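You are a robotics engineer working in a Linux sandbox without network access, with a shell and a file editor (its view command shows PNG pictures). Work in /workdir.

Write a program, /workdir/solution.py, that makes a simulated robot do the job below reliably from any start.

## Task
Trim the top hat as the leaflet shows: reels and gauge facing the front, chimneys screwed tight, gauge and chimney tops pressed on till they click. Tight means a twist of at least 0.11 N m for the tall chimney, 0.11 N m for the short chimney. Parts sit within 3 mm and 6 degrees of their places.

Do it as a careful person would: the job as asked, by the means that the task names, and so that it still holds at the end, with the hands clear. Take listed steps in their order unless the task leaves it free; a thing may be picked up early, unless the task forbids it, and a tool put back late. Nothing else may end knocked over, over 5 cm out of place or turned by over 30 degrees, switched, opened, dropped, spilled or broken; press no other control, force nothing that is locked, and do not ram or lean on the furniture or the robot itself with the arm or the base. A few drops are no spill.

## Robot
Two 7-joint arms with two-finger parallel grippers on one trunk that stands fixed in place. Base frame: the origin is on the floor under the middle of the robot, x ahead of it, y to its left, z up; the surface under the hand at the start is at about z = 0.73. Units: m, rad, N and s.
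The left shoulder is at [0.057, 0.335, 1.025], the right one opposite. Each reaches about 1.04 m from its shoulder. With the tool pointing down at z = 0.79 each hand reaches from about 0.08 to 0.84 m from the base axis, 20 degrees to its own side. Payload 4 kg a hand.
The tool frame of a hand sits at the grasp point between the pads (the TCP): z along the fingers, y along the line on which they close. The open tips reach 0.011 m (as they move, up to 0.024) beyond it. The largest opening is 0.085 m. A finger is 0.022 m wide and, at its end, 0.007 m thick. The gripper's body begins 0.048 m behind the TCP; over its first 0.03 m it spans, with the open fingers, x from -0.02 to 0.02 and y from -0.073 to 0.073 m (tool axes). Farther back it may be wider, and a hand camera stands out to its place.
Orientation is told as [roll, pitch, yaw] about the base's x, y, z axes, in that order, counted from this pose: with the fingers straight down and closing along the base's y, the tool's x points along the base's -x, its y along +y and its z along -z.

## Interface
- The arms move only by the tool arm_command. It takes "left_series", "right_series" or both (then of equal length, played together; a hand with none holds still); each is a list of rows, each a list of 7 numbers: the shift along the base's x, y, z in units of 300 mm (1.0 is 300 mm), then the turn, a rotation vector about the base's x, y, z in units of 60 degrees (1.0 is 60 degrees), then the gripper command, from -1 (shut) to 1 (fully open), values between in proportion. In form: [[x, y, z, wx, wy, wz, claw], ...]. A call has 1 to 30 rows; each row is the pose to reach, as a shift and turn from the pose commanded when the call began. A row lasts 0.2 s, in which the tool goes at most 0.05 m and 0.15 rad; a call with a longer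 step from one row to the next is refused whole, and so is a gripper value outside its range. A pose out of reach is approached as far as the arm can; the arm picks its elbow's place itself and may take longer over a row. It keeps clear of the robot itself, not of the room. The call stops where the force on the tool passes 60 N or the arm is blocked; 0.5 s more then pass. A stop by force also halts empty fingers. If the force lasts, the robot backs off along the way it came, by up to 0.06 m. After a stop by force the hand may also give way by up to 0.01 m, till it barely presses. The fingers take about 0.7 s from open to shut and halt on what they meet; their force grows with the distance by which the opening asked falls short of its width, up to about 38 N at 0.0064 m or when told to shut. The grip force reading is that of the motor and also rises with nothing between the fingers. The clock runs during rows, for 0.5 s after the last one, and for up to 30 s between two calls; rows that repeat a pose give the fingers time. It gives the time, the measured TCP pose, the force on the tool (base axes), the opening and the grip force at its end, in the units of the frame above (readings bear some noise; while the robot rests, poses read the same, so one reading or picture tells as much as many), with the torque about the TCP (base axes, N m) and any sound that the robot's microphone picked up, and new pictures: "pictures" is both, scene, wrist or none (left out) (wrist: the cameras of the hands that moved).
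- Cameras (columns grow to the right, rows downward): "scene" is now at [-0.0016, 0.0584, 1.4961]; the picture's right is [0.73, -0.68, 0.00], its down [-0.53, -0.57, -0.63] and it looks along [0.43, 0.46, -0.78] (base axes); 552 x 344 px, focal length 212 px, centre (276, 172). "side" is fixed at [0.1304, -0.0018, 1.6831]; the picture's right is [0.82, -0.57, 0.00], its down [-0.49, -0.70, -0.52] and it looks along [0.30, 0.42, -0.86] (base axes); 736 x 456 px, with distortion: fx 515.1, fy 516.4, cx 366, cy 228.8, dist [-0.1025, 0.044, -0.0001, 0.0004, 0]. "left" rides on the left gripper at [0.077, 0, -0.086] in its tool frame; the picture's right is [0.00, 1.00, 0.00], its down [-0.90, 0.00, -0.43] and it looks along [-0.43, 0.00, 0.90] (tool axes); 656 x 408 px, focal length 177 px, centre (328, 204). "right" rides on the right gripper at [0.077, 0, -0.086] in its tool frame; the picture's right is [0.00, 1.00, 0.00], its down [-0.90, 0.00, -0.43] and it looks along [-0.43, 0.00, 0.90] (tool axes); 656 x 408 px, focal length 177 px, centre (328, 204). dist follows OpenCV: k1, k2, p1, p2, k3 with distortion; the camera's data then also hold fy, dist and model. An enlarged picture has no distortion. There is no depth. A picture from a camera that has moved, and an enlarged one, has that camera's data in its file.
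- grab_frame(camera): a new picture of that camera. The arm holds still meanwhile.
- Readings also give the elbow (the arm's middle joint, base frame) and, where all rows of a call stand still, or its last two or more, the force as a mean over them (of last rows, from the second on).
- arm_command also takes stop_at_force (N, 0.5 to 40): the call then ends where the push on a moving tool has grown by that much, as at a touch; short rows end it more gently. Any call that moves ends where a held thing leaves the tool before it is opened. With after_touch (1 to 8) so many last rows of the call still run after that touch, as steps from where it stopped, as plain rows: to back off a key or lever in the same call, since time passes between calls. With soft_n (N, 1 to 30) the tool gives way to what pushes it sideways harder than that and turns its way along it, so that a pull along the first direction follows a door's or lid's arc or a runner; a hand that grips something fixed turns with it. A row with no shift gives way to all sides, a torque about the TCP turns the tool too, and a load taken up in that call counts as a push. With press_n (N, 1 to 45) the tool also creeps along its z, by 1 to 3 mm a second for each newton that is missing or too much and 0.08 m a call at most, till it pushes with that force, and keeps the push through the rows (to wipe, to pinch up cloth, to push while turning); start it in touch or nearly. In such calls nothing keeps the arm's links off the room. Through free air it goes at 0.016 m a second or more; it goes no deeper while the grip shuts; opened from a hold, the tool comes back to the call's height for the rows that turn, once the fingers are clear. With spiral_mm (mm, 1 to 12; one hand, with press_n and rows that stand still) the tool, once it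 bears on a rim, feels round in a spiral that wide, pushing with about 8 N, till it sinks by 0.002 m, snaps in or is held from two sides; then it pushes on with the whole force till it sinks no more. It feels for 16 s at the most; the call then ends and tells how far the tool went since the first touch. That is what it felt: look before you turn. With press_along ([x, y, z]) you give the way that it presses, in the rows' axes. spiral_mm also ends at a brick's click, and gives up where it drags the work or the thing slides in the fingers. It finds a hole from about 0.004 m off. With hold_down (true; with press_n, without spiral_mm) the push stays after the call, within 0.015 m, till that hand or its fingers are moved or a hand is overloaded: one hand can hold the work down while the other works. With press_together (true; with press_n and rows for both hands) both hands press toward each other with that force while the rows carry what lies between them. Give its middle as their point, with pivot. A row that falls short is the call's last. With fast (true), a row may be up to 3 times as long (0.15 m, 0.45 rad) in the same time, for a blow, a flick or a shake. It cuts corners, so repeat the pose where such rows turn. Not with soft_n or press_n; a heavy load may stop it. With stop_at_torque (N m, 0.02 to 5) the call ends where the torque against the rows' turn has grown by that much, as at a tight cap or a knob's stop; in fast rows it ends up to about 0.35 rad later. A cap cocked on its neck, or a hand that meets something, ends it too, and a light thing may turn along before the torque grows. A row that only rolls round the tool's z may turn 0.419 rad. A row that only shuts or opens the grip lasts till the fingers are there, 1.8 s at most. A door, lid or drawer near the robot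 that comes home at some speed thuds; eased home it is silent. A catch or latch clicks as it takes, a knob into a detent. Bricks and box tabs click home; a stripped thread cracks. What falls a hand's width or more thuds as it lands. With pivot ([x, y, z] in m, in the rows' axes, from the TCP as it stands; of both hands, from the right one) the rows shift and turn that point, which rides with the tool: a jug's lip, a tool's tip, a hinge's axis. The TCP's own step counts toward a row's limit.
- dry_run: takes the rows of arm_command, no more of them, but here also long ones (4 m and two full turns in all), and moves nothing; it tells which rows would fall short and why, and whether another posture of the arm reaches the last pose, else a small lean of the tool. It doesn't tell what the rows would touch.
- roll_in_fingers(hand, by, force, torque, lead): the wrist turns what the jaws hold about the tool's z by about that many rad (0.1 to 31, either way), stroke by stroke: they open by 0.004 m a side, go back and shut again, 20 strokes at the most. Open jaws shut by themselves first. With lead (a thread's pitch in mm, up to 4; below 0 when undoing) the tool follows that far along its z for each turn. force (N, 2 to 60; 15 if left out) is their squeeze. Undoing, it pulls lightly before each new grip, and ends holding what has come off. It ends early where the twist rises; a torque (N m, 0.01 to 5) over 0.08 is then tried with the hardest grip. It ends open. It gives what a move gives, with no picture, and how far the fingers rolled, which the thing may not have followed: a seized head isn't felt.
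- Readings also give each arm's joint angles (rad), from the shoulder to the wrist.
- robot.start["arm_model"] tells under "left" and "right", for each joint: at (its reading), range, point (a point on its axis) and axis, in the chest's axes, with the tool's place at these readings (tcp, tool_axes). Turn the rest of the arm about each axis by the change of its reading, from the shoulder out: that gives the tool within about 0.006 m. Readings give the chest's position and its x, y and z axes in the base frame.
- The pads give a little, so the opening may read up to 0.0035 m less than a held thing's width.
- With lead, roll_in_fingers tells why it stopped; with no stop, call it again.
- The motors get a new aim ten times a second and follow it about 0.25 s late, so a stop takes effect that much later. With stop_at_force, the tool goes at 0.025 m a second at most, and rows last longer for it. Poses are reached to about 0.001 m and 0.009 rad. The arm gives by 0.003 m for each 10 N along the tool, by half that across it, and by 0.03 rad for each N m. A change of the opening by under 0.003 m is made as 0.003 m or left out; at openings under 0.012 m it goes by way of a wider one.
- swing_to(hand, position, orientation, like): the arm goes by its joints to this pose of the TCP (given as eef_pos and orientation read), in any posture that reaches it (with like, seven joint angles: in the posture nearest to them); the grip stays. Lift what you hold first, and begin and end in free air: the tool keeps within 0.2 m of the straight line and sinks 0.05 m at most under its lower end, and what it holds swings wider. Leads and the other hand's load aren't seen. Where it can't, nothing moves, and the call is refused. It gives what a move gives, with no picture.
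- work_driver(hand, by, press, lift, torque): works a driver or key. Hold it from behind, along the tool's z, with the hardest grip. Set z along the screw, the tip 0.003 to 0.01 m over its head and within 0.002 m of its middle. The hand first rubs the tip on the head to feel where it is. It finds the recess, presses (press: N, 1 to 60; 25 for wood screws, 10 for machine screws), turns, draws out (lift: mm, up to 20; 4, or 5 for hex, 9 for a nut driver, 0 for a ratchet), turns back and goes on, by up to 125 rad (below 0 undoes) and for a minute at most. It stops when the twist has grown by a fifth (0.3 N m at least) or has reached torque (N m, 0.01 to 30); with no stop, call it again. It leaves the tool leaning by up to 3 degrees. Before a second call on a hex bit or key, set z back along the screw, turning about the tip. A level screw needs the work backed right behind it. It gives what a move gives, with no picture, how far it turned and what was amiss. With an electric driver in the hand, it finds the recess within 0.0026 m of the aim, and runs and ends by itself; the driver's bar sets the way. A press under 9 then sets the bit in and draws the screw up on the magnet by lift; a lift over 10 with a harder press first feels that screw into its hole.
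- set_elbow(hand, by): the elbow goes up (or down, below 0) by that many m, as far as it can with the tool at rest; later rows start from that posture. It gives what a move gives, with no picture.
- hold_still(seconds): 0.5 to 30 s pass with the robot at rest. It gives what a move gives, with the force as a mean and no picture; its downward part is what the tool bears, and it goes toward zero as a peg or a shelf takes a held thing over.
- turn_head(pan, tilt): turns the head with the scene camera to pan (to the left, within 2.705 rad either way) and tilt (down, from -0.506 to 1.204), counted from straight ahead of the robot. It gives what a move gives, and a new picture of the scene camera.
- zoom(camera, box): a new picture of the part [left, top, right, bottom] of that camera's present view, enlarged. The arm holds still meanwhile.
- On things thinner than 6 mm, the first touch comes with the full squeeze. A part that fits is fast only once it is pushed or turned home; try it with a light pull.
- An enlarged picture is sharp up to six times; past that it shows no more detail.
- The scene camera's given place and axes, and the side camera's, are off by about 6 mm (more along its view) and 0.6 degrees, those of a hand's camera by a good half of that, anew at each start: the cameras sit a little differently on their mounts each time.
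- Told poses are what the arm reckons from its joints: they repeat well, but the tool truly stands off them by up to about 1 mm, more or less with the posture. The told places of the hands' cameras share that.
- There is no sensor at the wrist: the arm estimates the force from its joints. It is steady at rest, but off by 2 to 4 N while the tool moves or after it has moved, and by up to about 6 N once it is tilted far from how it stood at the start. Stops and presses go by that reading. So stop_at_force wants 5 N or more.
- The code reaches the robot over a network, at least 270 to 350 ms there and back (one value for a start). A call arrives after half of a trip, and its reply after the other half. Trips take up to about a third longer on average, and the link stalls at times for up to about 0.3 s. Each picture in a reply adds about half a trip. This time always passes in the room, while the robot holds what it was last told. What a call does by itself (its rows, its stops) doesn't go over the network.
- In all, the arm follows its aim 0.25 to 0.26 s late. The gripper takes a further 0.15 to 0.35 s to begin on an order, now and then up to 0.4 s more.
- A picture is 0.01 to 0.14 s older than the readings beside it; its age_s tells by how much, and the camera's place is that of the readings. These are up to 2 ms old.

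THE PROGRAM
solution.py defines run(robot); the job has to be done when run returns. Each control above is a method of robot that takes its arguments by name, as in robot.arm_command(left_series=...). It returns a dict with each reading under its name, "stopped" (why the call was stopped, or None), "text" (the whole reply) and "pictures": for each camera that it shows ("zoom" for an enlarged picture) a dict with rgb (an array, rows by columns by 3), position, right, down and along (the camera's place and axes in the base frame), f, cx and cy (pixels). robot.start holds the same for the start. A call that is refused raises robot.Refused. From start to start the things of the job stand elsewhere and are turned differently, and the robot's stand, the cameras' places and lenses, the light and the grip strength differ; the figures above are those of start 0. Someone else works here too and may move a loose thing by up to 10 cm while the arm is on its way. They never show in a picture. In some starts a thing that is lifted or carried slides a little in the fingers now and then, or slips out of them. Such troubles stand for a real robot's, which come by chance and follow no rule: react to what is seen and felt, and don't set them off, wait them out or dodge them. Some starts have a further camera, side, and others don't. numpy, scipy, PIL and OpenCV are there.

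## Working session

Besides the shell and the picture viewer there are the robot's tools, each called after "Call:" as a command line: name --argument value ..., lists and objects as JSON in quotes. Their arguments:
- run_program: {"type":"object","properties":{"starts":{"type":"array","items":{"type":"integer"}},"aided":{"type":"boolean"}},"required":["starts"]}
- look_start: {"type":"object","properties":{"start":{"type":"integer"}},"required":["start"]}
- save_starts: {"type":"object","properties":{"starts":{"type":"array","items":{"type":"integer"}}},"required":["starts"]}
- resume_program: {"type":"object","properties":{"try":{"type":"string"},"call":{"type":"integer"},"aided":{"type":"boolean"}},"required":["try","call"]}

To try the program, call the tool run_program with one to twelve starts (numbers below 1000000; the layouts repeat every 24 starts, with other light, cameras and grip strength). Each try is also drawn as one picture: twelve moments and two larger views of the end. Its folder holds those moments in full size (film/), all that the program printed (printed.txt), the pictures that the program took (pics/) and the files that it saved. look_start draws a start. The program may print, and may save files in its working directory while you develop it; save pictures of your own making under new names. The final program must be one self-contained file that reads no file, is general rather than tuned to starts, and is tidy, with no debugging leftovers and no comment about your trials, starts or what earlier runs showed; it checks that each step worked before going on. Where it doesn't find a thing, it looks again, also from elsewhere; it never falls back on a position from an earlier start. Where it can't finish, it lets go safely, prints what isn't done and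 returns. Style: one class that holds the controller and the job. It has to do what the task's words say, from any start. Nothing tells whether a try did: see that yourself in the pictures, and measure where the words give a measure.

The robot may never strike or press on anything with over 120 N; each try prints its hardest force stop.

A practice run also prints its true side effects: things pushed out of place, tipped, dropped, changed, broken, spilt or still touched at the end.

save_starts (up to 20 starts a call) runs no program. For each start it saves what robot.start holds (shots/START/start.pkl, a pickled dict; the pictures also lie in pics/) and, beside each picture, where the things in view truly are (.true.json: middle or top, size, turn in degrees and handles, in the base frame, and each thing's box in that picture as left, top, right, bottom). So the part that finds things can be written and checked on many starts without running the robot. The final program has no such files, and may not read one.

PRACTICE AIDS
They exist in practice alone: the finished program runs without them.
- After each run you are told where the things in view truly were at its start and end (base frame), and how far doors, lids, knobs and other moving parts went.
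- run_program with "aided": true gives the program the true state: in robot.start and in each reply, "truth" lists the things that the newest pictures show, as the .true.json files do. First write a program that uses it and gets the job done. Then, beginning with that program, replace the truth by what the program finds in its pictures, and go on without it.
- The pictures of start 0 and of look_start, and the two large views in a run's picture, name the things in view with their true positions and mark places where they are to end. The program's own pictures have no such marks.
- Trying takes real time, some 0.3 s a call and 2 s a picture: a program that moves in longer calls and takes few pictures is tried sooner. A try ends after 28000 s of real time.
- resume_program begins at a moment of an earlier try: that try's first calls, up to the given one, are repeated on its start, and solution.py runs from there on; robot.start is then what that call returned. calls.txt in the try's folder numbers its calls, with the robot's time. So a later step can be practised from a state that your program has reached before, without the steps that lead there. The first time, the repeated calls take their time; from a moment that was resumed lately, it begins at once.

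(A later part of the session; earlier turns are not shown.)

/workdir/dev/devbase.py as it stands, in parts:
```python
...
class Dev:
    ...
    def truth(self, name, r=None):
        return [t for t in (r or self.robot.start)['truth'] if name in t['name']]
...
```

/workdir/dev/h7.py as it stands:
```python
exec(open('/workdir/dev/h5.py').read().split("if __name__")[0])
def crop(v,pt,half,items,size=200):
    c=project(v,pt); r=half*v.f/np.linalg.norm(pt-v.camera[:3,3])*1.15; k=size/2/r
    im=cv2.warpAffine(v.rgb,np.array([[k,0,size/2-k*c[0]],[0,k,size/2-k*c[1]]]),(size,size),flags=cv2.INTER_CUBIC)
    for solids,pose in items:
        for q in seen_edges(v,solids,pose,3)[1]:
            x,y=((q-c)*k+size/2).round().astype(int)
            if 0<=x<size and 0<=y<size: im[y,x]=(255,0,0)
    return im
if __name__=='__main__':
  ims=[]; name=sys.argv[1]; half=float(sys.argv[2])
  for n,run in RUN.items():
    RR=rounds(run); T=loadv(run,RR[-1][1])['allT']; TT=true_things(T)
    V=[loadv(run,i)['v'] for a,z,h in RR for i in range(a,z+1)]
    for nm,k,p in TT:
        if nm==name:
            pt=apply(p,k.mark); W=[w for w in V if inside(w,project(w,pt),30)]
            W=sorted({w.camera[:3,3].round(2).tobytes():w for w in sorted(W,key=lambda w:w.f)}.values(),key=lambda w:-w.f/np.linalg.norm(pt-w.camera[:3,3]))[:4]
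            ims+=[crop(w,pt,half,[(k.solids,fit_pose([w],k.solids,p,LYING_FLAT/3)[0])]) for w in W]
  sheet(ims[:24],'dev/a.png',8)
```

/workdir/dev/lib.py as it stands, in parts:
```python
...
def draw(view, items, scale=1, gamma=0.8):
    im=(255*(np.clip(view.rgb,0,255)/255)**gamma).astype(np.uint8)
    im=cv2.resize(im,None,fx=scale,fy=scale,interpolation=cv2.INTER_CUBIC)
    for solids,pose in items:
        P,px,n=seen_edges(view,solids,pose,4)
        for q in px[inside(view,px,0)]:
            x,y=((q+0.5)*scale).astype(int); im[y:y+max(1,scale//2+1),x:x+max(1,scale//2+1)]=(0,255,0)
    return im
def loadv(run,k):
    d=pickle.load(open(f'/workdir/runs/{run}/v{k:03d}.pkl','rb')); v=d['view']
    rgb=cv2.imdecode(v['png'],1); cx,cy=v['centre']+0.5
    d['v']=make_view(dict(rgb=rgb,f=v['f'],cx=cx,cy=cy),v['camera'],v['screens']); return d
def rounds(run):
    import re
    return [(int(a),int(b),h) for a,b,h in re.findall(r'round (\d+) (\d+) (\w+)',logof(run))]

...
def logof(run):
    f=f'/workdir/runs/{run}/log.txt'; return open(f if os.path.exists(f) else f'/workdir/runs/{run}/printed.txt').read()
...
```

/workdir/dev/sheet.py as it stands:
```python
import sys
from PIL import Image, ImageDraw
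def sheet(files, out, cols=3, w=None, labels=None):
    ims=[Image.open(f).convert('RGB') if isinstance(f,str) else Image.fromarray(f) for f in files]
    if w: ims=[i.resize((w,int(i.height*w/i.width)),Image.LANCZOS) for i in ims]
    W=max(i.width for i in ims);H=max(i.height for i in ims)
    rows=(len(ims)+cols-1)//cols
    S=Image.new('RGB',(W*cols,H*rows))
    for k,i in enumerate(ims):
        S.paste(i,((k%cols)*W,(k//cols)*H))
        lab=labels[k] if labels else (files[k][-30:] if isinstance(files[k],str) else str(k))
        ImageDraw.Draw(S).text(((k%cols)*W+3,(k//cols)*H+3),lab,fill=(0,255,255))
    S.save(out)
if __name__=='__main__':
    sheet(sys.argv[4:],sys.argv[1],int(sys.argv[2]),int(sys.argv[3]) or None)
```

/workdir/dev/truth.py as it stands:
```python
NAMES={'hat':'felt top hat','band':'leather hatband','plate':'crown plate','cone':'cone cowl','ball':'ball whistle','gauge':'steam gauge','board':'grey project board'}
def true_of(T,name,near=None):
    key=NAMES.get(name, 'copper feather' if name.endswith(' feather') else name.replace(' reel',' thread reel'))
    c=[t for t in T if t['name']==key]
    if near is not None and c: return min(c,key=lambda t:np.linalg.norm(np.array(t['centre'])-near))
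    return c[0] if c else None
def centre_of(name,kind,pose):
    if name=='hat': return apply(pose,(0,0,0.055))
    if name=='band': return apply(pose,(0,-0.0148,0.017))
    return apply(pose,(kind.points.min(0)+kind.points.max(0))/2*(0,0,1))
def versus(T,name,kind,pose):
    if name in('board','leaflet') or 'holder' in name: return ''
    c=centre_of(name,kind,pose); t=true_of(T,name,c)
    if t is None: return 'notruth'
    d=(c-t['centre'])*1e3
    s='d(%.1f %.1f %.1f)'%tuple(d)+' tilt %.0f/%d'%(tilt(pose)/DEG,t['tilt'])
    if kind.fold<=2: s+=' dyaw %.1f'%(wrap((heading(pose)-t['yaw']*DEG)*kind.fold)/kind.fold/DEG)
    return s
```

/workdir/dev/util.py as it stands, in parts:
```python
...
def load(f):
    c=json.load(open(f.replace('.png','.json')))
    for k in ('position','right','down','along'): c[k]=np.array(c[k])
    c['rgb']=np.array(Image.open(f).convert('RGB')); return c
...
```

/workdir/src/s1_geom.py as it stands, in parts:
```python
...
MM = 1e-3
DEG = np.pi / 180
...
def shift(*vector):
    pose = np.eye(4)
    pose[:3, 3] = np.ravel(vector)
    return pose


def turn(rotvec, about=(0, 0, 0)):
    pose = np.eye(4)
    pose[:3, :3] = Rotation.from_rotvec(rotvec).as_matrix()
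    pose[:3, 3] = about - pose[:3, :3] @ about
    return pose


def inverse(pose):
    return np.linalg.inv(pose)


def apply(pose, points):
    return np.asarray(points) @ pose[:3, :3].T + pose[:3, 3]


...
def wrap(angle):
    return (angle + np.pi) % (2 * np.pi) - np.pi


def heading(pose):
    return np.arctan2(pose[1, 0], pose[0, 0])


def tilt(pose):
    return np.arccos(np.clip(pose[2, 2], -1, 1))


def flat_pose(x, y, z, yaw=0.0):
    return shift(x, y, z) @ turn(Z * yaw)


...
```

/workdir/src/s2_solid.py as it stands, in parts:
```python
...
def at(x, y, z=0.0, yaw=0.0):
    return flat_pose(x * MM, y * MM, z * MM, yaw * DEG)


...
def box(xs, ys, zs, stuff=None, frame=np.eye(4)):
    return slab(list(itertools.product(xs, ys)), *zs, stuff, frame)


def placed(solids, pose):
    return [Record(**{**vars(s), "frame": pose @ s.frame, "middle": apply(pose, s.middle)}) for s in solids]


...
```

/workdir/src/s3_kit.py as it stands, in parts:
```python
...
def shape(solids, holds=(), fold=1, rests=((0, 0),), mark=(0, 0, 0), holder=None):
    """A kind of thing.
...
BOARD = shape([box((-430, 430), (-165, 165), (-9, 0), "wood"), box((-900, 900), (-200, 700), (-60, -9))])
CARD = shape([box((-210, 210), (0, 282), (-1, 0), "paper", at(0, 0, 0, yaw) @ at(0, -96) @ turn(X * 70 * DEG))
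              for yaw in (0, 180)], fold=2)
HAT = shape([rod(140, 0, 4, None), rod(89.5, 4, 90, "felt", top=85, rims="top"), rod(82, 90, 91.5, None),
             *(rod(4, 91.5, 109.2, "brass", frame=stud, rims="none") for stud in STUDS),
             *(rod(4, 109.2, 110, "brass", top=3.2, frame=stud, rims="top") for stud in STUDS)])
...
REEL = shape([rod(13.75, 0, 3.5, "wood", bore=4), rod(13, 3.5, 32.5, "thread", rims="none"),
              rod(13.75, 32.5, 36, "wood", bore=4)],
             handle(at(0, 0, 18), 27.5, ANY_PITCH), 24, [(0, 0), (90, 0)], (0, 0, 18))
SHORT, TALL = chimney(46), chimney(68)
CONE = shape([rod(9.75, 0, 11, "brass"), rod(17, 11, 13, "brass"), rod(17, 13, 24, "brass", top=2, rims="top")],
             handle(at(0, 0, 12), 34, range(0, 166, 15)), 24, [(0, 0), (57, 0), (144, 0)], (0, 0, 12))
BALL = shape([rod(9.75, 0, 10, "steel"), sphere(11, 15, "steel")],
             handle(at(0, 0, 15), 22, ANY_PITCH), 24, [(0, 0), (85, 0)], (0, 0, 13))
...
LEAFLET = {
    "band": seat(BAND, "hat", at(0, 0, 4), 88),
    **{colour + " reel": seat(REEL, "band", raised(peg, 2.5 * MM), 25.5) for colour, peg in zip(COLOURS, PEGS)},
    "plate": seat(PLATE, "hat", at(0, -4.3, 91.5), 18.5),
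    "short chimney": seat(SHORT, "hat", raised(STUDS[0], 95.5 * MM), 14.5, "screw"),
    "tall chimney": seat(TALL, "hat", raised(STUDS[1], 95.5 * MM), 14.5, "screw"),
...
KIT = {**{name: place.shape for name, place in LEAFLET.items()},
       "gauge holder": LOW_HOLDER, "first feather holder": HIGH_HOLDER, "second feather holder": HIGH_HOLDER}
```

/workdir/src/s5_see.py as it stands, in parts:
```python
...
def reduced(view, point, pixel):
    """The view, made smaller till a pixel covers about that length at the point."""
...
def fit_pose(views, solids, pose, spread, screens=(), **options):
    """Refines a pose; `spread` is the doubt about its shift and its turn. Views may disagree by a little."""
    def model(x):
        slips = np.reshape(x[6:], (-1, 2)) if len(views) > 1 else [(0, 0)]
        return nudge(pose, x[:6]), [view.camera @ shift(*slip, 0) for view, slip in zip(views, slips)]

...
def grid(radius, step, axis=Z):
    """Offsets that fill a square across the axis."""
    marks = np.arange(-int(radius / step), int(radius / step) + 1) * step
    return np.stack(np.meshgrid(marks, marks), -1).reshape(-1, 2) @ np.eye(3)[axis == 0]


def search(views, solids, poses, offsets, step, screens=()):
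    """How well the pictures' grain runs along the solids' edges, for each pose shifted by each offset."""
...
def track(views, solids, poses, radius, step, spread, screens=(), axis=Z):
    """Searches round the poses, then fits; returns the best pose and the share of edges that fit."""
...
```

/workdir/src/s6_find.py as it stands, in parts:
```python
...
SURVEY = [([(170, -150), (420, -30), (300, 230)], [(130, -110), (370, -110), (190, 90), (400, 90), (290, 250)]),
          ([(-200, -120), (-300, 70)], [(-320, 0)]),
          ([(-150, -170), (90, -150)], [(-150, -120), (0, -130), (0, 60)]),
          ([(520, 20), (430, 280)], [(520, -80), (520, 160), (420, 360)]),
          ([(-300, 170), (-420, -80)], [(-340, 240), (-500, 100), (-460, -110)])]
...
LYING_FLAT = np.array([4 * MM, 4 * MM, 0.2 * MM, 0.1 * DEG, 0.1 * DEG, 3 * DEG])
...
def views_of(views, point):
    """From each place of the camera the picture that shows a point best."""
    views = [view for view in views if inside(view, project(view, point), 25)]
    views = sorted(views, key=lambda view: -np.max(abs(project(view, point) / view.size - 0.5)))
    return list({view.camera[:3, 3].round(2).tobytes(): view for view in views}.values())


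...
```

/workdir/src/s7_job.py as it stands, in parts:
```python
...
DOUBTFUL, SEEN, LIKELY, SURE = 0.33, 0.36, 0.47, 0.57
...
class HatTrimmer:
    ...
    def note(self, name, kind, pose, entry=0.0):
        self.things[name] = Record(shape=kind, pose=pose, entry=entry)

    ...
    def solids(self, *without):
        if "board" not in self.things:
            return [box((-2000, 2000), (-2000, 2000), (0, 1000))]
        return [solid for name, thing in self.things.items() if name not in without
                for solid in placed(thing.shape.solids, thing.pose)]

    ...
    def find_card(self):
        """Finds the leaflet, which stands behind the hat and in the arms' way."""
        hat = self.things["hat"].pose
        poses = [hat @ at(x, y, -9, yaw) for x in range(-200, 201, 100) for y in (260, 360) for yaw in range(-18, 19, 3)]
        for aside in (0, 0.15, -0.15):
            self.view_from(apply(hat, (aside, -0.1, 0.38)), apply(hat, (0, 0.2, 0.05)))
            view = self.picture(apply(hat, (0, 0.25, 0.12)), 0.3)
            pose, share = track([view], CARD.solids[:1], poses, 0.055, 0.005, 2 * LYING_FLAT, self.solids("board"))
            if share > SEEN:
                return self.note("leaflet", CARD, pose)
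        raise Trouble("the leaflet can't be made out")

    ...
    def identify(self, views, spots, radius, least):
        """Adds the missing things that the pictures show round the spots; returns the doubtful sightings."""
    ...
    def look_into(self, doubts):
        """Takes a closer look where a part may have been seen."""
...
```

View /workdir/dev/a.png

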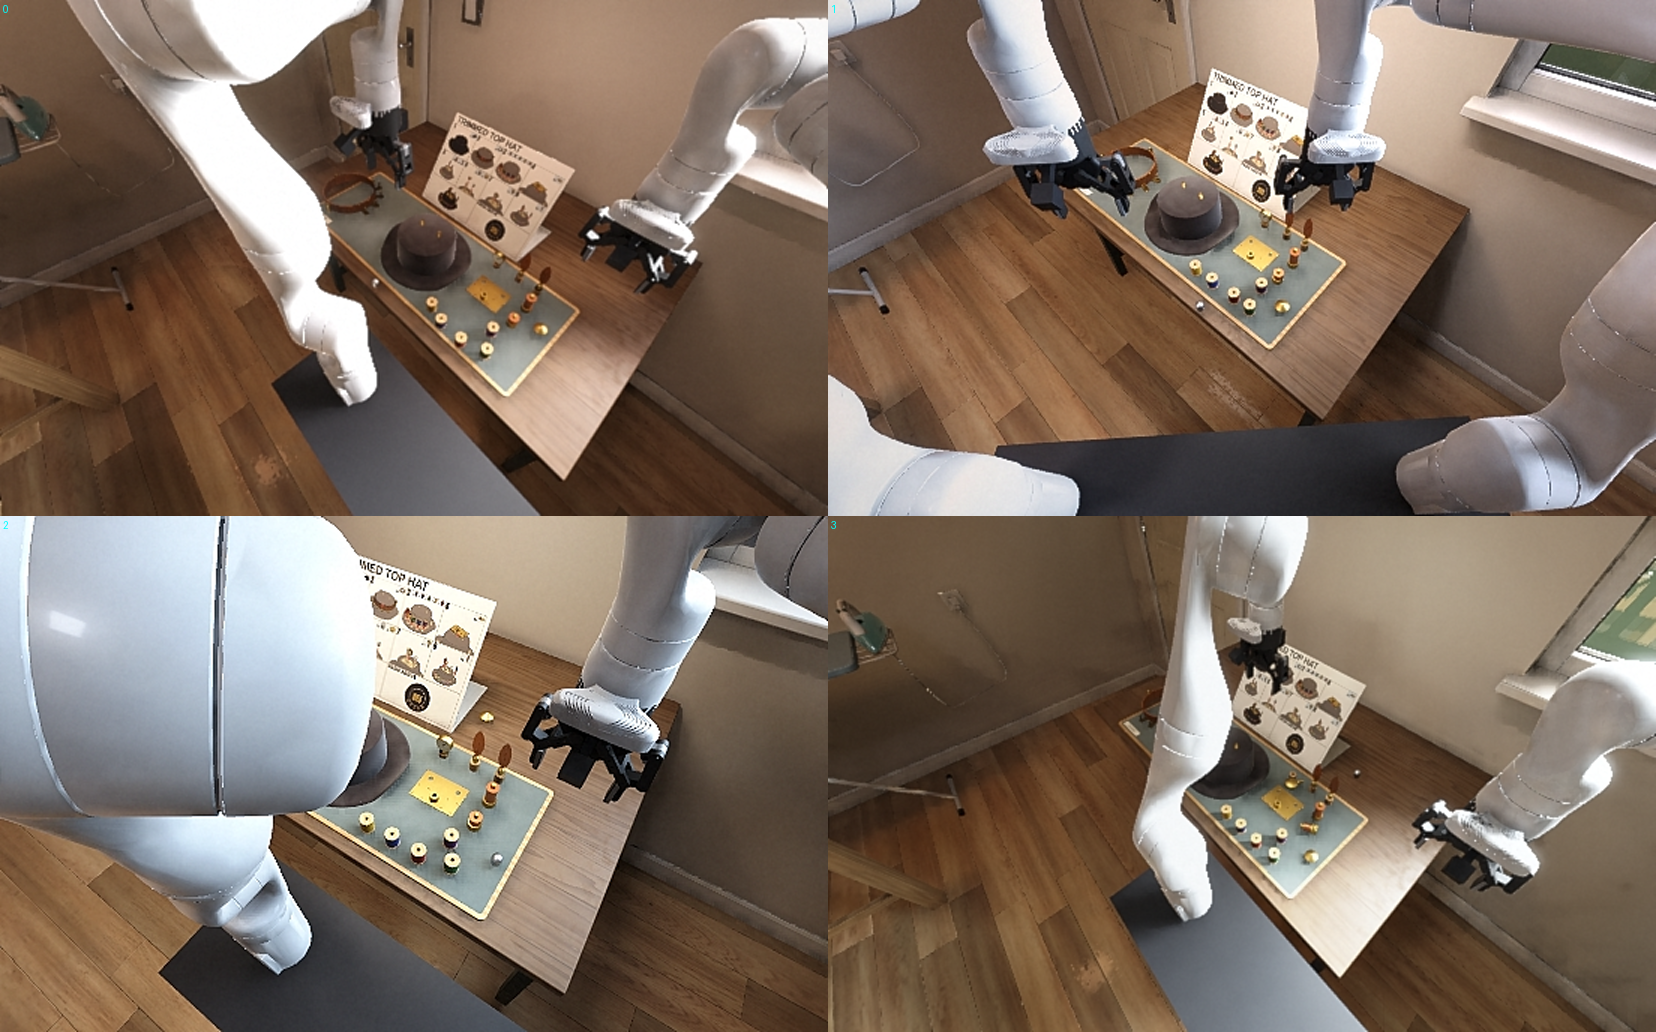

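```bash
cd /workdir; cat > dev/c2.py <<'E'
exec(open('/workdir/dev/lib.py').read()); exec(open('/workdir/dev/truth.py').read())
import re
ims=[]
for n in (0,2,4,7,8,9,10,11):
    run=f'022_start{n}'
    k=int(re.search(r'card v(\d+)',logof(run))[1]); d=loadv(run,k)
    H=d['things']['hat'][0]
    t=[t for t in d['allT'] if 'leaflet' in t['name']]
    print(n,k,d['by'],[(np.round(apply(inverse(H),x['centre'])*1e3),x['size'],x['yaw'],x['foot_top_z']) for x in t])
    ims.append(d['v'].rgb)
sheet(ims,'dev/a.png',3,520)
E
OMP_NUM_THREADS=1 python3 dev/c2.py
```

```text
0 5 ['get_ready', 'run', '<module>', '_run_code', '_run_module_as_main'] []
2 5 ['get_ready', 'run', '<module>', '_run_code', '_run_module_as_main'] []
4 5 ['get_ready', 'run', '<module>', '_run_code', '_run_module_as_main'] []
7 6 ['get_ready', 'run', '<module>', '_run_code', '_run_module_as_main'] []
8 5 ['get_ready', 'run', '<module>', '_run_code', '_run_module_as_main'] []
9 5 ['get_ready', 'run', '<module>', '_run_code', '_run_module_as_main'] []
10 5 ['get_ready', 'run', '<module>', '_run_code', '_run_module_as_main'] []
11 5 ['get_ready', 'run', '<module>', '_run_code', '_run_module_as_main'] [(array([  6., 279., 124.]), [0.42, 0.193, 0.265], -90.0, [0.73, 0.995])]
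```

View /workdir/dev/a.png

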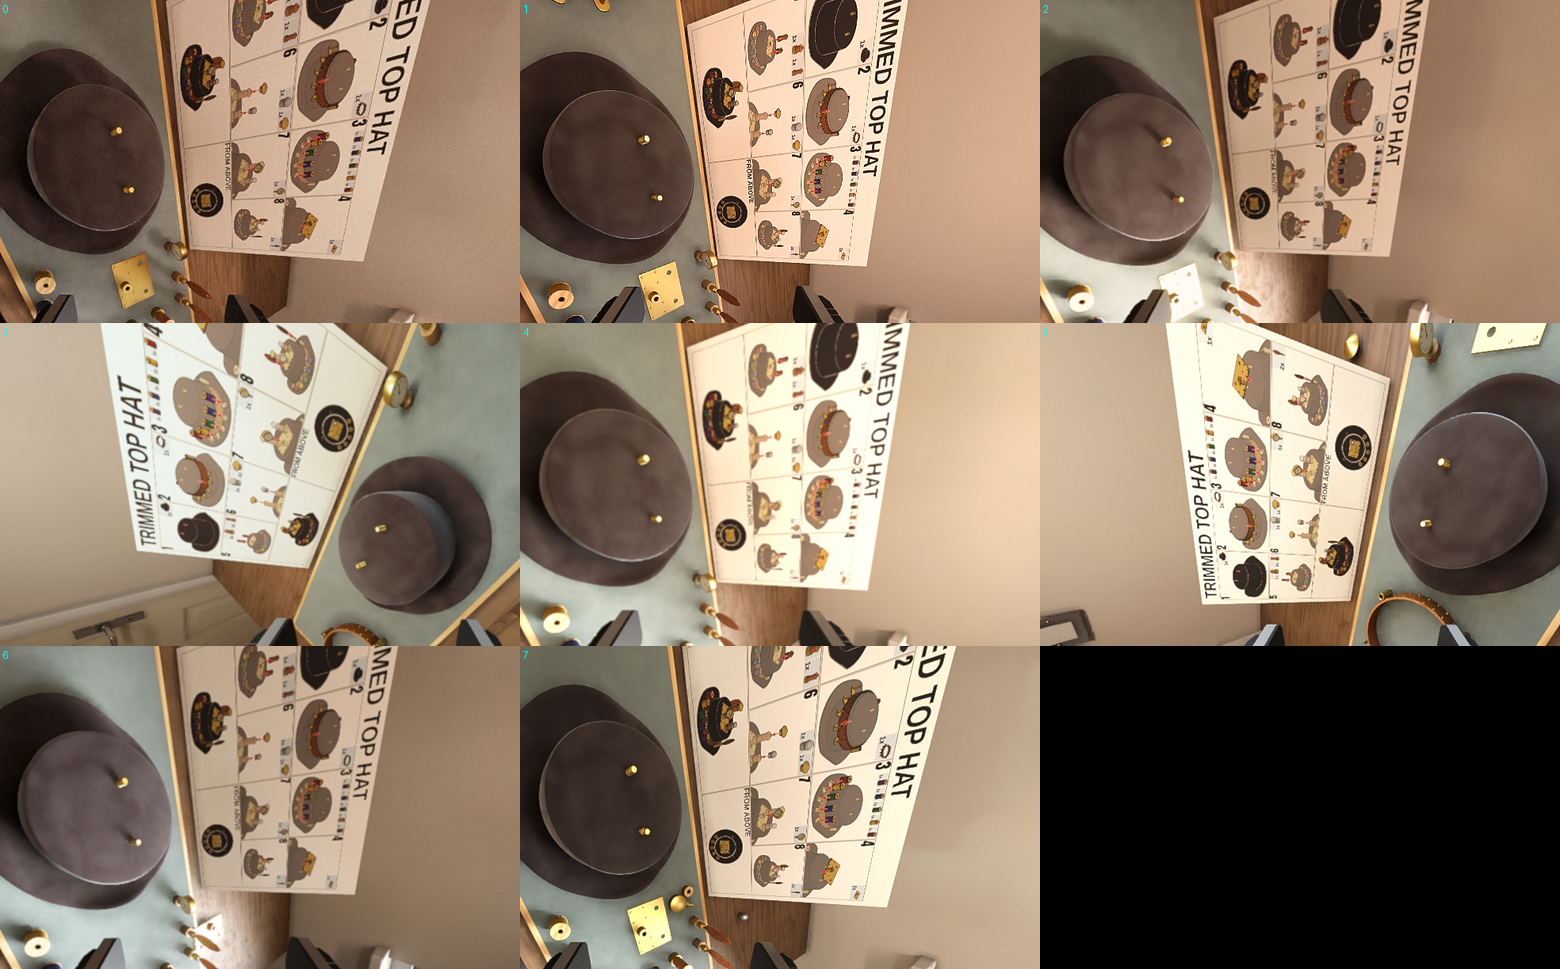

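```bash
cd /workdir; cat > dev/c3.py <<'E'
exec(open('/workdir/dev/lib.py').read()); exec(open('/workdir/dev/truth.py').read())
import re
def ray(v,px,z):
    d=v.camera[:3,:3]@np.r_[(np.array(px)-v.centre)/v.f,1]; return v.camera[:3,3]+d*(z-v.camera[2,3])/d[2]
pts={11:[(709-520,896-646),(887-520,907-646)],0:[(190,248),(364,260)],2:[(720-520,255),(866-520,266)],7:[(309,568-323),(137,550-323),(391,370-323)],9:[(1351-1040,600-323),(1203-1040,604-323),(1389-1040,379-323)]}
for n,P in pts.items():
    run=f'022_start{n}'
    k=int(re.search(r'card v(\d+)',logof(run))[1]); d=loadv(run,k); v=d['v']; H=d['things']['hat'][0]; s=v.size[0]/520
    print(n,[np.round(apply(inverse(H),ray(v,np.array(p)*s,z))*1e3) for p,z in zip(P,(.73,.995,.73))], np.round(apply(inverse(H),v.camera[:3,3])*1e3))
E
OMP_NUM_THREADS=1 python3 dev/c3.py
```

```text
11 [array([218., 187.,  -9.]), array([218., 335., 256.])] [   3. -101.  380.]
0 [array([209., 185.,  -9.]), array([211., 336., 256.])] [  -2. -102.  387.]
2 [array([206., 186.,  -9.]), array([210., 328., 256.])] [   0. -102.  386.]
7 [array([-219.,  184.,   -9.]), array([-212.,  333.,  256.]), array([204., 170.,  -9.])] [ 150. -102.  376.]
9 [array([-268.,  186.,   -9.]), array([-270.,  335.,  256.]), array([156., 199.,  -9.])] [   2. -102.  387.]
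```

```bash
cd /workdir; python3 - <<'E'
import re
s=open('src/s3_kit.py').read()
old=s[s.index('CARD = shape('):s.index('HAT = shape(')]
s=s.replace(old,'''CARD = shape([box((-210, 210), (0, 305), (-1.5, 0), "paper", at(0, 0, 1) @ turn(X * 60 * DEG)),
              box((-210, 210), (0, 193), (0, 2), "paper")])
''')
open('src/s3_kit.py','w').write(s)
s=open('src/s7_job.py').read()
s=s.replace("for y in (260, 360) for yaw","for y in (200, 300) for yaw")
open('src/s7_job.py','w').write(s)
E
cat > dev/c4.py <<'E'
exec(open('/workdir/dev/lib.py').read()); exec(open('/workdir/dev/truth.py').read())
import re
ims=[]
for n in (0,2,4,7,8,9,10,11):
    run=f'022_start{n}'
    k=int(re.search(r'card v(\d+)',logof(run))[1]); d=loadv(run,k); v=d['v']; hat=d['things']['hat'][0]
    poses = [hat @ at(x, y, -9, yaw) for x in range(-200, 201, 100) for y in (200, 300) for yaw in range(-18, 19, 3)]
    t0=time.time(); pose, share = track([v], CARD.solids[:1], poses, 0.055, 0.005, 2 * LYING_FLAT, placed(HAT.solids,hat))
    r=inverse(hat)@pose; print(n,np.round(r[:3,3]*1e3),'%.1f %.2f %.1fs'%(heading(r)/DEG,share,time.time()-t0))
    ims.append(draw(v,[(CARD.solids[:1],pose)]))
sheet(ims,'dev/a.png',3,520)
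E
OMP_NUM_THREADS=1 python3 dev/c4.py
```

```text
0 [  1. 185.  -9.] -0.9 0.97 1.0s
2 [  3. 176.  -9.] 0.3 0.94 0.9s
4 [-16. 189.  -9.] -0.8 0.79 1.0s
7 [ -6. 179.  -9.] -0.3 0.83 1.0s
8 [  7. 176.  -9.] 0.1 0.90 1.0s
9 [-54. 192.  -9.] 1.1 0.80 1.0s
10 [-25. 200.  -9.] -0.5 0.93 1.0s
11 [  8. 185.  -9.] -0.4 0.99 1.0s
```

```bash
cd /workdir; cat dev/h3.py dev/h3.sh; for n in 4 10; do grep -v swing runs/022_start$n/printed.txt | head -24; done
```

```text
exec(open('/workdir/dev/lib.py').read()); exec(open('/workdir/dev/truth.py').read())
RUN={1:'020_start1',3:'020_start3',4:'019_start4',5:'020_start5',6:'019_start6',9:'020_start9',11:'019_start11'}
CARDAT={1:(-8,281),3:(14,290),4:(-23,291),5:(13,282),6:(11,281),9:(-56,291),11:(10,279)}
OLD=[[(110, -110), (330, -90), (280, 130)], [(-300, 0)], [(-120, -130), (0, 0)], [(430, 200), (470, 0)], [(-330, 170), (-450, -80)]]
class R: pass
exec('def crop'+open('/workdir/dev/h7.py').read().split('def crop')[1].split('if __name__')[0]); IMS=[]; LAB=[]
verbose='-v' in sys.argv
def kname(kind): return ([k for k,v in LEAFLET.items() if v.shape is kind]+[k for k,v in HOLDERS.items() if v is kind])[0].replace('red ','')[:7]
_ps=part_sightings
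def part_sightings(views,kinds,spot,*a):
    out=_ps(views,kinds,spot,*a)
    if verbose: print('   spot',np.round(apply(inverse(H1),spot)*1e3),a[0],[(kname(o[1]),round(float(o[0]),2)) for o in out])
    return out
_th=thread_hue
def thread_hue(*a):
    h=_th(*a); HU.append(-1 if h is None else round(h/DEG%360)); return h
for n in [int(a) for a in sys.argv[1:] if a.isdigit()]:
    run=RUN[n]; r=R(); r.start=pickle.load(open(f'shots/{n}/start.pkl','rb')); b=HatTrimmer(r); RR=rounds(run); HU=[]
    d=loadv(run,RR[0][0]); H1=d['things']['board'][0]; T=loadv(run,RR[-1][1])['allT']
    b.note('hat',HAT,H1); b.note('board',BOARD,H1); b.note('card',CARD,H1@at(*CARDAT[n],-9)); t0=time.time(); shares={}
    _acc=b.accept
    def acc(views,sight,least):
        old=set(b.things); r=_acc(views,sight,least)
        for k in set(b.things)-old: b.things[k].V=views; b.things[k].share=max(s[0] for s in sight if s[2] is b.things[k].pose)
        return r
    b.accept=acc
    allV=[]
    for k,((a,z,hand),spots) in enumerate(zip(RR,OLD)):
        V=[loadv(run,i)['v'] for i in range(a,z+1)]; allV+=V
        b.identify(V,apply(H1,np.array([(x,y,0) for x,y in spots])*MM))
        if all(name in b.things for name in LEAFLET): break
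    print('==',n,'rounds',k+1,'%.0fs'%(time.time()-t0),'missing',[m for m in LEAFLET if m not in b.things],'hues',sorted(HU),'holders',sum('holder' in k for k in b.things))
    for k,v in b.things.items():
        if k in LEAFLET:
            c=centre_of(k,v.shape,v.pose); t=true_of(T,k,c); bad=np.linalg.norm(c-t['centre'])>0.004 or v.share<0.52 or abs(tilt(v.pose)/DEG-t['tilt'])>4 or (v.shape.fold<=2 and abs(wrap((heading(v.pose)-t['yaw']*DEG)*v.shape.fold))>6*DEG and t['tilt']<20)
            if np.linalg.norm(c-t['centre'])>0.005:
                for w in views_of(v.V,c)[:2]: IMS.append(crop(w,c,.04,[(v.shape.solids,v.pose)])); LAB.append(f'{n} false {k}')
                c=np.array(t['centre'])
                for w in views_of(allV,c)[:2]: IMS.append(crop(w,c,.04,[])); LAB.append(f'{n} true {k}')
            if bad or verbose: print('    ',k,versus(T,k,v.shape,v.pose),'share %.2f'%getattr(v,'share',0))
    if verbose: sheet([draw(v,[(t.shape.solids,t.pose) for t in b.things.values()]) for v in allV[:6]],'dev/a.png',3,520)
if IMS: sheet(IMS,'/tmp/b%s.png'%sys.argv[1],8,None,LAB)
export OMP_NUM_THREADS=1; cd /workdir; rm -f /tmp/b?.png; python3 dev/h3.py 1 3 4 5 > /tmp/o1 & python3 dev/h3.py 6 9 11 > /tmp/o2; wait; cat /tmp/o1 /tmp/o2
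python3 -c "
import glob,numpy as np
from PIL import Image
I=[np.array(Image.open(f)) for f in sorted(glob.glob('/tmp/b?.png'))]
if I: Image.fromarray(np.concatenate(I)).save('dev/a.png')"
[5|16] hat d(-0.1 4.2 -0.0) tilt 0/0 dyaw -0.8
[12|31] calibrated left ['left'] [-0.6 -2.9 -2.8] [-0.08  0.44  0.  ] d(0.6 0.8 -0.0) tilt 0/0 dyaw 0.9
[14|34] card v5 0.42 [-36. 256.] -0.1
[21|56] calibrated right ['left', 'right'] [ 2.  -5.2 -0.2] [ 0.28 -0.64  0.19] d(0.3 1.5 -0.0) tilt 0/0 dyaw -0.0
[36|69] round 9 20 right
[40|107] close 21 22 [ 210. -123.    0.] ['band', 'yellow reel', 'blue reel', 'gauge', 'gauge holder']
[44|126] close 23 24 [178. 121.   0.] ['band', 'gauge', 'gauge holder']
[49|154] round 25 26 left
[53|172] close 27 28 [-324. -141.    0.] ['gauge', 'gauge holder']
[61|188] round 29 34 left
[65|203] close 35 36 [ 131. -157.    0.] ['gauge', 'gauge holder']
[72|222] round 37 40 right
[77|241] close 41 42 [ 521. -221.    0.] ['gauge', 'gauge holder']
[81|259] close 43 44 [ 578. -117.    0.] ['gauge', 'gauge holder']
[90|280] round 45 50 left
[90|280] missing ['gauge', 'gauge holder']
[90|280]   ok rigr 0.64 lefr 0.65 taly 0.63 plae 0.75 shoy 0.67 cone 0.61 grel 0.60 purl 0.60 redl 0.65 ball 0.62 blul 0.60 yell 0.50 band 0.68
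Traceback (most recent call last):
  File "solution.py", line 1764, in run
    b=Dev2(robot); b.get_ready()
[4|15] hat d(-5.6 -1.3 0.1) tilt 0/0 dyaw -1.2
[11|29] calibrated left ['left'] [-4.1 -5.4  4.7] [-0.26  0.09  0.11] d(-0.5 0.1 0.1) tilt 0/0 dyaw 0.2
[13|32] card v5 0.44 [-47. 267.] 0.4
[21|54] calibrated right ['left', 'right'] [-2.6 -3.1  0.9] [0.12 0.05 0.01] d(0.1 -1.3 0.1) tilt 0/0 dyaw 0.8
[36|67] round 9 20 right
[41|106] close 21 22 [316. 121.   0.] ['band', 'red reel', 'yellow reel', 'blue reel', 'plate', 'cone', 'ball', 'gauge', 'right feather', 'left feather', 'gauge holder', 'first feather holder', 'second feather holder']
[45|143] close 23 24 [181. 119.   0.] ['band', 'red reel', 'yellow reel', 'blue reel', 'plate', 'cone', 'gauge', 'left feather', 'gauge holder', 'second feather holder']
[49|179] close 25 26 [378.  31.   0.] ['band', 'red reel', 'yellow reel', 'blue reel', 'plate', 'cone', 'left feather', 'second feather holder']
[53|203] close 27 28 [285. 197.   0.] ['band', 'red reel', 'yellow reel', 'blue reel', 'plate', 'left feather', 'second feather holder']
[58|228] round 29 30 left
[66|248] round 31 36 left
[70|269] close 37 38 [ 149. -127.   -0.] ['red reel', 'yellow reel', 'blue reel', 'left feather', 'second feather holder']
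[74|287] close 39 40 [ 173. -154.   -0.] ['red reel', 'left feather', 'second feather holder']
[81|310] round 41 44 right
[90|333] round 45 50 left
[90|333] missing ['red reel', 'left feather', 'second feather holder']
[90|333]   found ball d(206.4 -13.5 0.1) tilt 0/0 0.57
[90|333]   ok taly 0.63 shoy 0.63 purl 0.61 grel 0.60 rigr 0.64 gaue 0.52 cone 0.77 plae 0.76 band 0.62 blul 0.58 yell 0.51
Traceback (most recent call last):
  File "solution.py", line 1764, in run
```

```bash
cd /workdir; cat > dev/c5.py <<'E'
exec(open('/workdir/dev/lib.py').read()); exec(open('/workdir/dev/truth.py').read())
ims=[loadv('022_start10',k)['v'].rgb for k in (9,10,13,14,17,21,23,25,39)]
sheet(ims,'dev/a.png',3,540)
E
OMP_NUM_THREADS=1 python3 dev/c5.py
```

```text
(no output)
```

View /workdir/dev/a.png

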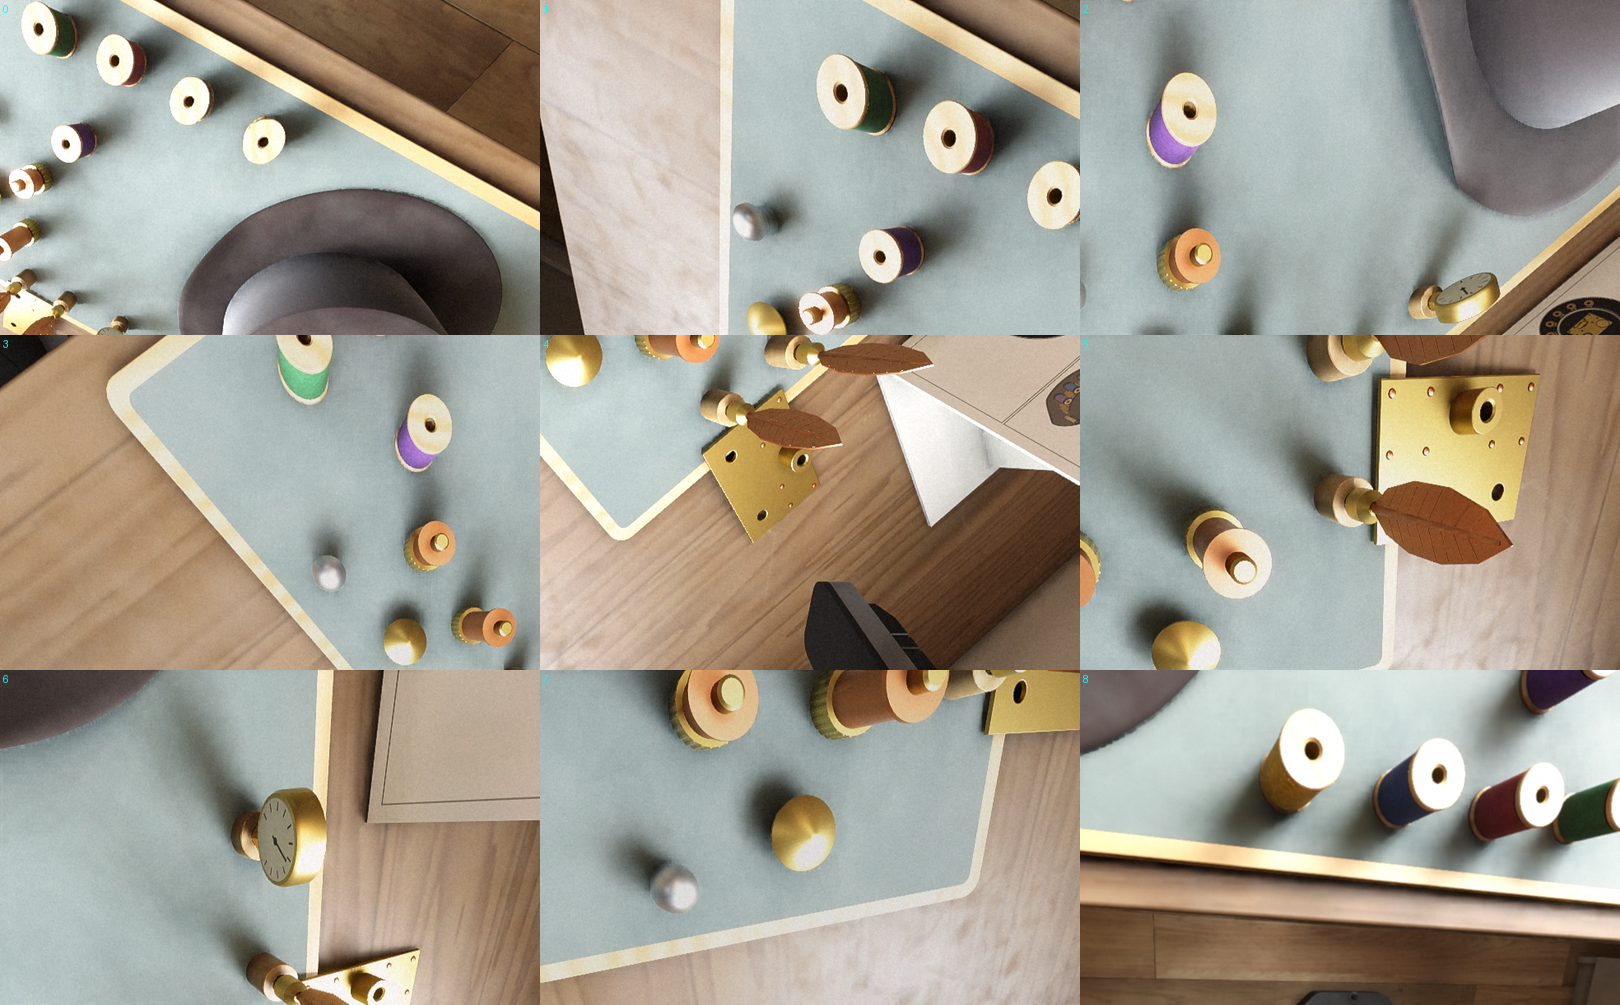

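```bash
cd /workdir; cat > dev/r1.py <<'E'
# replay of saved surveys
exec(open('/workdir/dev/lib.py').read()); exec(open('/workdir/dev/truth.py').read())
import re
class R: pass
def kname(kind): return [k for k,v in KIT.items() if v is kind][0].replace('red ','')[:7]
def survey_data(run):
    L=logof(run); RR=rounds(run); CC=[(int(a),int(b),np.array(c.split(),float)) for a,b,c in re.findall(r'close (\d+) (\d+) \[([^\]]*)\]',L)]
    k=int(re.search(r'card v(\d+)',L)[1]); d=loadv(run,RR[0][0]); H=d['things']['board'][0]
    v=loadv(run,k)['v']; pose,_=track([v], CARD.solids[:1], [H @ at(x, 200, -9, 0) for x in (-60,40)], 0.055, 0.005, 2 * LYING_FLAT, placed(HAT.solids,H))
    return RR,CC,H,pose
def true_things(T):
    out=[]
    for t in T:
        nm=[k for k in LEAFLET if true_of([t],k)]
        if nm and t['tilt']<1:
            k=LEAFLET[nm[0]].shape; p=flat_pose(*t['centre'][:2],t['foot_top_z'][0],t['yaw']*DEG)
            out.append((nm[0],k,p@at(0,14.8) if nm[0]=='band' else p))
    return out
def replay(run,verbose=False):
    n=int(run.split('start')[1]); r=R(); r.start=pickle.load(open(f'shots/{n%24}/start.pkl','rb')); b=HatTrimmer(r)
    RR,CC,H,card=survey_data(run); b.note('hat',HAT,H); b.note('board',BOARD,H); b.note('leaflet',CARD,card); t0=time.time()
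    _acc=b.accept; closes=[]
    def acc(views,sight,least):
        old=set(b.things); _acc(views,sight,least)
        for k in set(b.things)-old: b.things[k].share=max(s[0] for s in sight if s[2] is b.things[k].pose)
    b.accept=acc
    def closely(spot):
        q=apply(inverse(H),spot)*1e3
        for a,z,c in CC:
            if np.linalg.norm(c[:2]-q[:2])<25: closes.append('*'); return [loadv(run,i)['v'] for i in range(a,z+1)]
        closes.append('(%.0f,%.0f)'%tuple(q[:2])); return []
    b.look_closely=closely; _id=b.identify; b.identify=lambda v,*a:_id(v,*a) if v else []
    for k,((a,z,hand),(eyes,spots)) in enumerate(zip(RR,SURVEY)):
        V=[loadv(run,i)['v'] for i in range(a,z+1)]; T=loadv(run,z)['allT']
        b.look_into(b.identify(V,apply(H,np.array([(x,y,0) for x,y in spots])*MM),0.15,SURE))
        if all(name in b.things for name in LEAFLET): break
    print('==',run,'rounds',k+1,'%.0fs'%(time.time()-t0),'missing',[m for m in LEAFLET if m not in b.things],'close',*closes); ok=[]
    for k,v in b.things.items():
        if k in LEAFLET:
            c=centre_of(k,v.shape,v.pose); t=true_of(T,k,c)
            if t is None or np.linalg.norm(c-t['centre'])>0.003 or abs(tilt(v.pose)/DEG-t['tilt'])>4 or (v.shape.fold<=2 and t['tilt']<20 and abs(wrap((heading(v.pose)-t['yaw']*DEG)*v.shape.fold))>12*DEG): print('     ',k,versus(T,k,v.shape,v.pose),'%.2f'%v.share)
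            else: ok.append('%s %.2f'%(k[:3]+k[-1],v.share))
    print('   ',*ok,flush=True)
if __name__=='__main__':
    for a in sys.argv[1:]: replay(a if 'start' in a else '022_start'+a)
E
cat > dev/c6.py <<'E'
exec(open('/workdir/dev/r1.py').read().split("if __name__")[0])
data=[]
for n in (0,2,4,7,8,9,10,11):
    run=f'022_start{n}'; RR,CC,H,card=survey_data(run); a,z,h=RR[0]
    V=[loadv(run,i)['v'] for i in range(a,z+1)]; TT=true_things(loadv(run,z)['allT']); data.append((n,V,TT,H,card))
for FINE in (0.01,0.4,0.55,0.7):
    res={}; false={}; err={}
    for n,V,TT,H,card in data:
        known=placed(HAT.solids,H)+placed(CARD.solids,card)
        for nm,k,p in TT:
            if nm=='band': continue
            pt=apply(p,k.mark); W=[reduced(w,pt,FINE*MM) for w in views_of(V,pt)]
            if len(W)<2: continue
            solids=k.solids+(k.holder.solids if k.holder else [])
            q,sh=fit_pose(W,solids,p,LYING_FLAT,known); res.setdefault(kname(k),[]).append(sh); err.setdefault(kname(k),[]).append(np.linalg.norm((q-p)[:2,3])*1e3)
            for k2 in (REEL,SHORT,TALL,CONE,BALL):
                if k2 is not k:
                    o=grid(.014,.002); sc=search(W,k2.solids,[shift(p[:3,3])],o,.002,known)[0]
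                    false.setdefault(kname(k2),[]).append(fit_pose(W,k2.solids,shift(p[:3,3]+o[sc.argmax()]),LYING_FLAT,known)[1])
    print(FINE)
    print('   true',{k:np.round(np.sort(x)[[0,1,len(x)//2]],2).tolist() for k,x in res.items()})
    print('   err',{k:np.round(np.sort(x)[[len(x)//2,-1]],1).tolist() for k,x in err.items()})
    print('   false',{k:np.round(np.sort(x)[[-1,-2,-5,len(x)//2]],2).tolist() for k,x in false.items()},flush=True)
E
OMP_NUM_THREADS=1 python3 dev/c6.py
```

```text
0.01
   true {'reel': [0.52, 0.53, 0.6], 'right f': [0.42, 0.51, 0.57], 'plate': [0.63, 0.71, 0.75], 'tall ch': [0.6, 0.63, 0.71], 'cone': [0.51, 0.52, 0.59], 'short c': [0.61, 0.66, 0.69], 'gauge': [0.48, 0.53, 0.55], 'ball': [0.31, 0.37, 0.42]}
   err {'reel': [0.9, 1.8], 'right f': [0.7, 2.2], 'plate': [0.7, 1.5], 'tall ch': [1.0, 1.5], 'cone': [1.3, 1.8], 'short c': [1.5, 2.2], 'gauge': [1.3, 2.0], 'ball': [1.5, 2.7]}
   false {'short c': [0.43, 0.43, 0.42, 0.28], 'tall ch': [0.36, 0.34, 0.32, 0.21], 'cone': [0.4, 0.38, 0.35, 0.26], 'ball': [0.47, 0.47, 0.41, 0.3], 'reel': [0.53, 0.49, 0.45, 0.24]}
0.4
   true {'reel': [0.52, 0.53, 0.6], 'right f': [0.42, 0.51, 0.57], 'plate': [0.63, 0.71, 0.75], 'tall ch': [0.6, 0.63, 0.71], 'cone': [0.51, 0.52, 0.59], 'short c': [0.61, 0.66, 0.69], 'gauge': [0.48, 0.53, 0.55], 'ball': [0.31, 0.37, 0.42]}
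   err {'reel': [0.9, 1.8], 'right f': [0.7, 2.2], 'plate': [0.7, 1.5], 'tall ch': [1.0, 1.5], 'cone': [1.3, 1.8], 'short c': [1.5, 2.2], 'gauge': [1.3, 2.0], 'ball': [1.5, 2.7]}
   false {'short c': [0.43, 0.43, 0.42, 0.28], 'tall ch': [0.36, 0.34, 0.32, 0.21], 'cone': [0.4, 0.38, 0.35, 0.26], 'ball': [0.47, 0.47, 0.41, 0.3], 'reel': [0.53, 0.49, 0.45, 0.24]}
0.55
   true {'reel': [0.52, 0.53, 0.6], 'right f': [0.42, 0.51, 0.57], 'plate': [0.63, 0.71, 0.75], 'tall ch': [0.6, 0.63, 0.71], 'cone': [0.51, 0.52, 0.59], 'short c': [0.61, 0.66, 0.69], 'gauge': [0.48, 0.53, 0.55], 'ball': [0.31, 0.37, 0.42]}
   err {'reel': [0.9, 1.8], 'right f': [0.7, 2.2], 'plate': [0.7, 1.5], 'tall ch': [1.0, 1.5], 'cone': [1.3, 1.8], 'short c': [1.5, 2.2], 'gauge': [1.3, 2.0], 'ball': [1.5, 2.7]}
   false {'short c': [0.43, 0.43, 0.42, 0.28], 'tall ch': [0.36, 0.34, 0.32, 0.21], 'cone': [0.4, 0.38, 0.35, 0.26], 'ball': [0.47, 0.47, 0.41, 0.3], 'reel': [0.53, 0.49, 0.45, 0.24]}
0.7
   true {'reel': [0.52, 0.53, 0.6], 'right f': [0.42, 0.51, 0.58], 'plate': [0.65, 0.71, 0.75], 'tall ch': [0.6, 0.63, 0.71], 'cone': [0.51, 0.52, 0.59], 'short c': [0.6, 0.66, 0.69], 'gauge': [0.48, 0.53, 0.55], 'ball': [0.31, 0.37, 0.42]}
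   err {'reel': [0.9, 1.8], 'right f': [1.2, 2.2], 'plate': [0.7, 1.5], 'tall ch': [1.0, 1.5], 'cone': [1.3, 1.8], 'short c': [1.5, 2.2], 'gauge': [1.3, 2.0], 'ball': [1.5, 2.7]}
   false {'short c': [0.44, 0.43, 0.42, 0.28], 'tall ch': [0.36, 0.34, 0.32, 0.21], 'cone': [0.4, 0.38, 0.35, 0.26], 'ball': [0.48, 0.47, 0.45, 0.3], 'reel': [0.53, 0.5, 0.45, 0.24]}
```

```bash
cd /workdir; python3 - <<'E'
s=open('src/s5_see.py').read()
s=s.replace('''    def model(x):
        slips =''','''    views = [reduced(view, apply(pose, solids[-1].middle), 0.45 * MM) for view in views]

    def model(x):
        slips =''')
open('src/s5_see.py','w').write(s)
E
cat > dev/r1.sh <<'E'
export OMP_NUM_THREADS=1; cd /workdir; python3 dev/r1.py 0 2 4 7 > /tmp/o1 2>&1 & python3 dev/r1.py 8 9 10 11 > /tmp/o2 2>&1; wait; cat /tmp/o1 /tmp/o2
E
sh dev/r1.sh
```

```text
== 022_start0 rounds 3 62s missing [] close * *
    plae 0.77 cone 0.73 shoy 0.69 rigr 0.66 grel 0.62 lefr 0.58 redl 0.66 purl 0.64 blul 0.60 taly 0.71 yell 0.59 gaue 0.54 band 0.68 ball 0.60
== 022_start2 rounds 2 103s missing [] close * * *
    plae 0.83 shoy 0.68 grel 0.62 taly 0.71 redl 0.60 blul 0.59 yell 0.64 ball 0.75 purl 0.68 cone 0.81 rigr 0.67 lefr 0.68 gaue 0.59 band 0.71
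== 022_start4 rounds 5 142s missing ['gauge'] close * * * * * *
    rigr 0.64 lefr 0.65 taly 0.63 plae 0.75 shoy 0.67 cone 0.61 grel 0.60 purl 0.60 redl 0.65 ball 0.62 blul 0.60 yell 0.50 band 0.68
== 022_start7 rounds 2 81s missing [] close * * *
      yellow reel d(-72.8 17.5 0.0) tilt 0/0 0.58
    rigr 0.60 lefr 0.62 plae 0.75 shoy 0.69 purl 0.60 cone 0.62 taly 0.74 redl 0.58 ball 0.74 blul 0.62 grel 0.64 gaue 0.58 band 0.73
== 022_start8 rounds 2 77s missing [] close * *
    rigr 0.61 cone 0.61 plae 0.73 redl 0.66 grel 0.63 purl 0.63 taly 0.72 blul 0.61 yell 0.65 shoy 0.60 ball 0.71 lefr 0.68 gaue 0.57 band 0.59
== 022_start9 rounds 5 63s missing ['cone'] close
    rigr 0.67 lefr 0.69 plae 0.84 gaue 0.58 shoy 0.75 taly 0.77 purl 0.65 redl 0.69 blul 0.63 yell 0.65 grel 0.64 ball 0.67 band 0.75
== 022_start10 rounds 5 272s missing ['red reel', 'left feather'] close * * * * * *
      ball d(206.4 -13.5 0.1) tilt 0/0 0.57
    taly 0.63 shoy 0.63 purl 0.61 grel 0.60 rigr 0.65 gaue 0.52 cone 0.77 plae 0.76 band 0.62 blul 0.61 yell 0.51
== 022_start11 rounds 2 93s missing [] close * * *
      ball d(3.3 1.0 0.0) tilt 0/0 0.71
    plae 0.79 rigr 0.62 purl 0.62 cone 0.61 redl 0.58 taly 0.75 blul 0.59 grel 0.57 yell 0.60 gaue 0.59 lefr 0.56 shoy 0.63 band 0.71
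```

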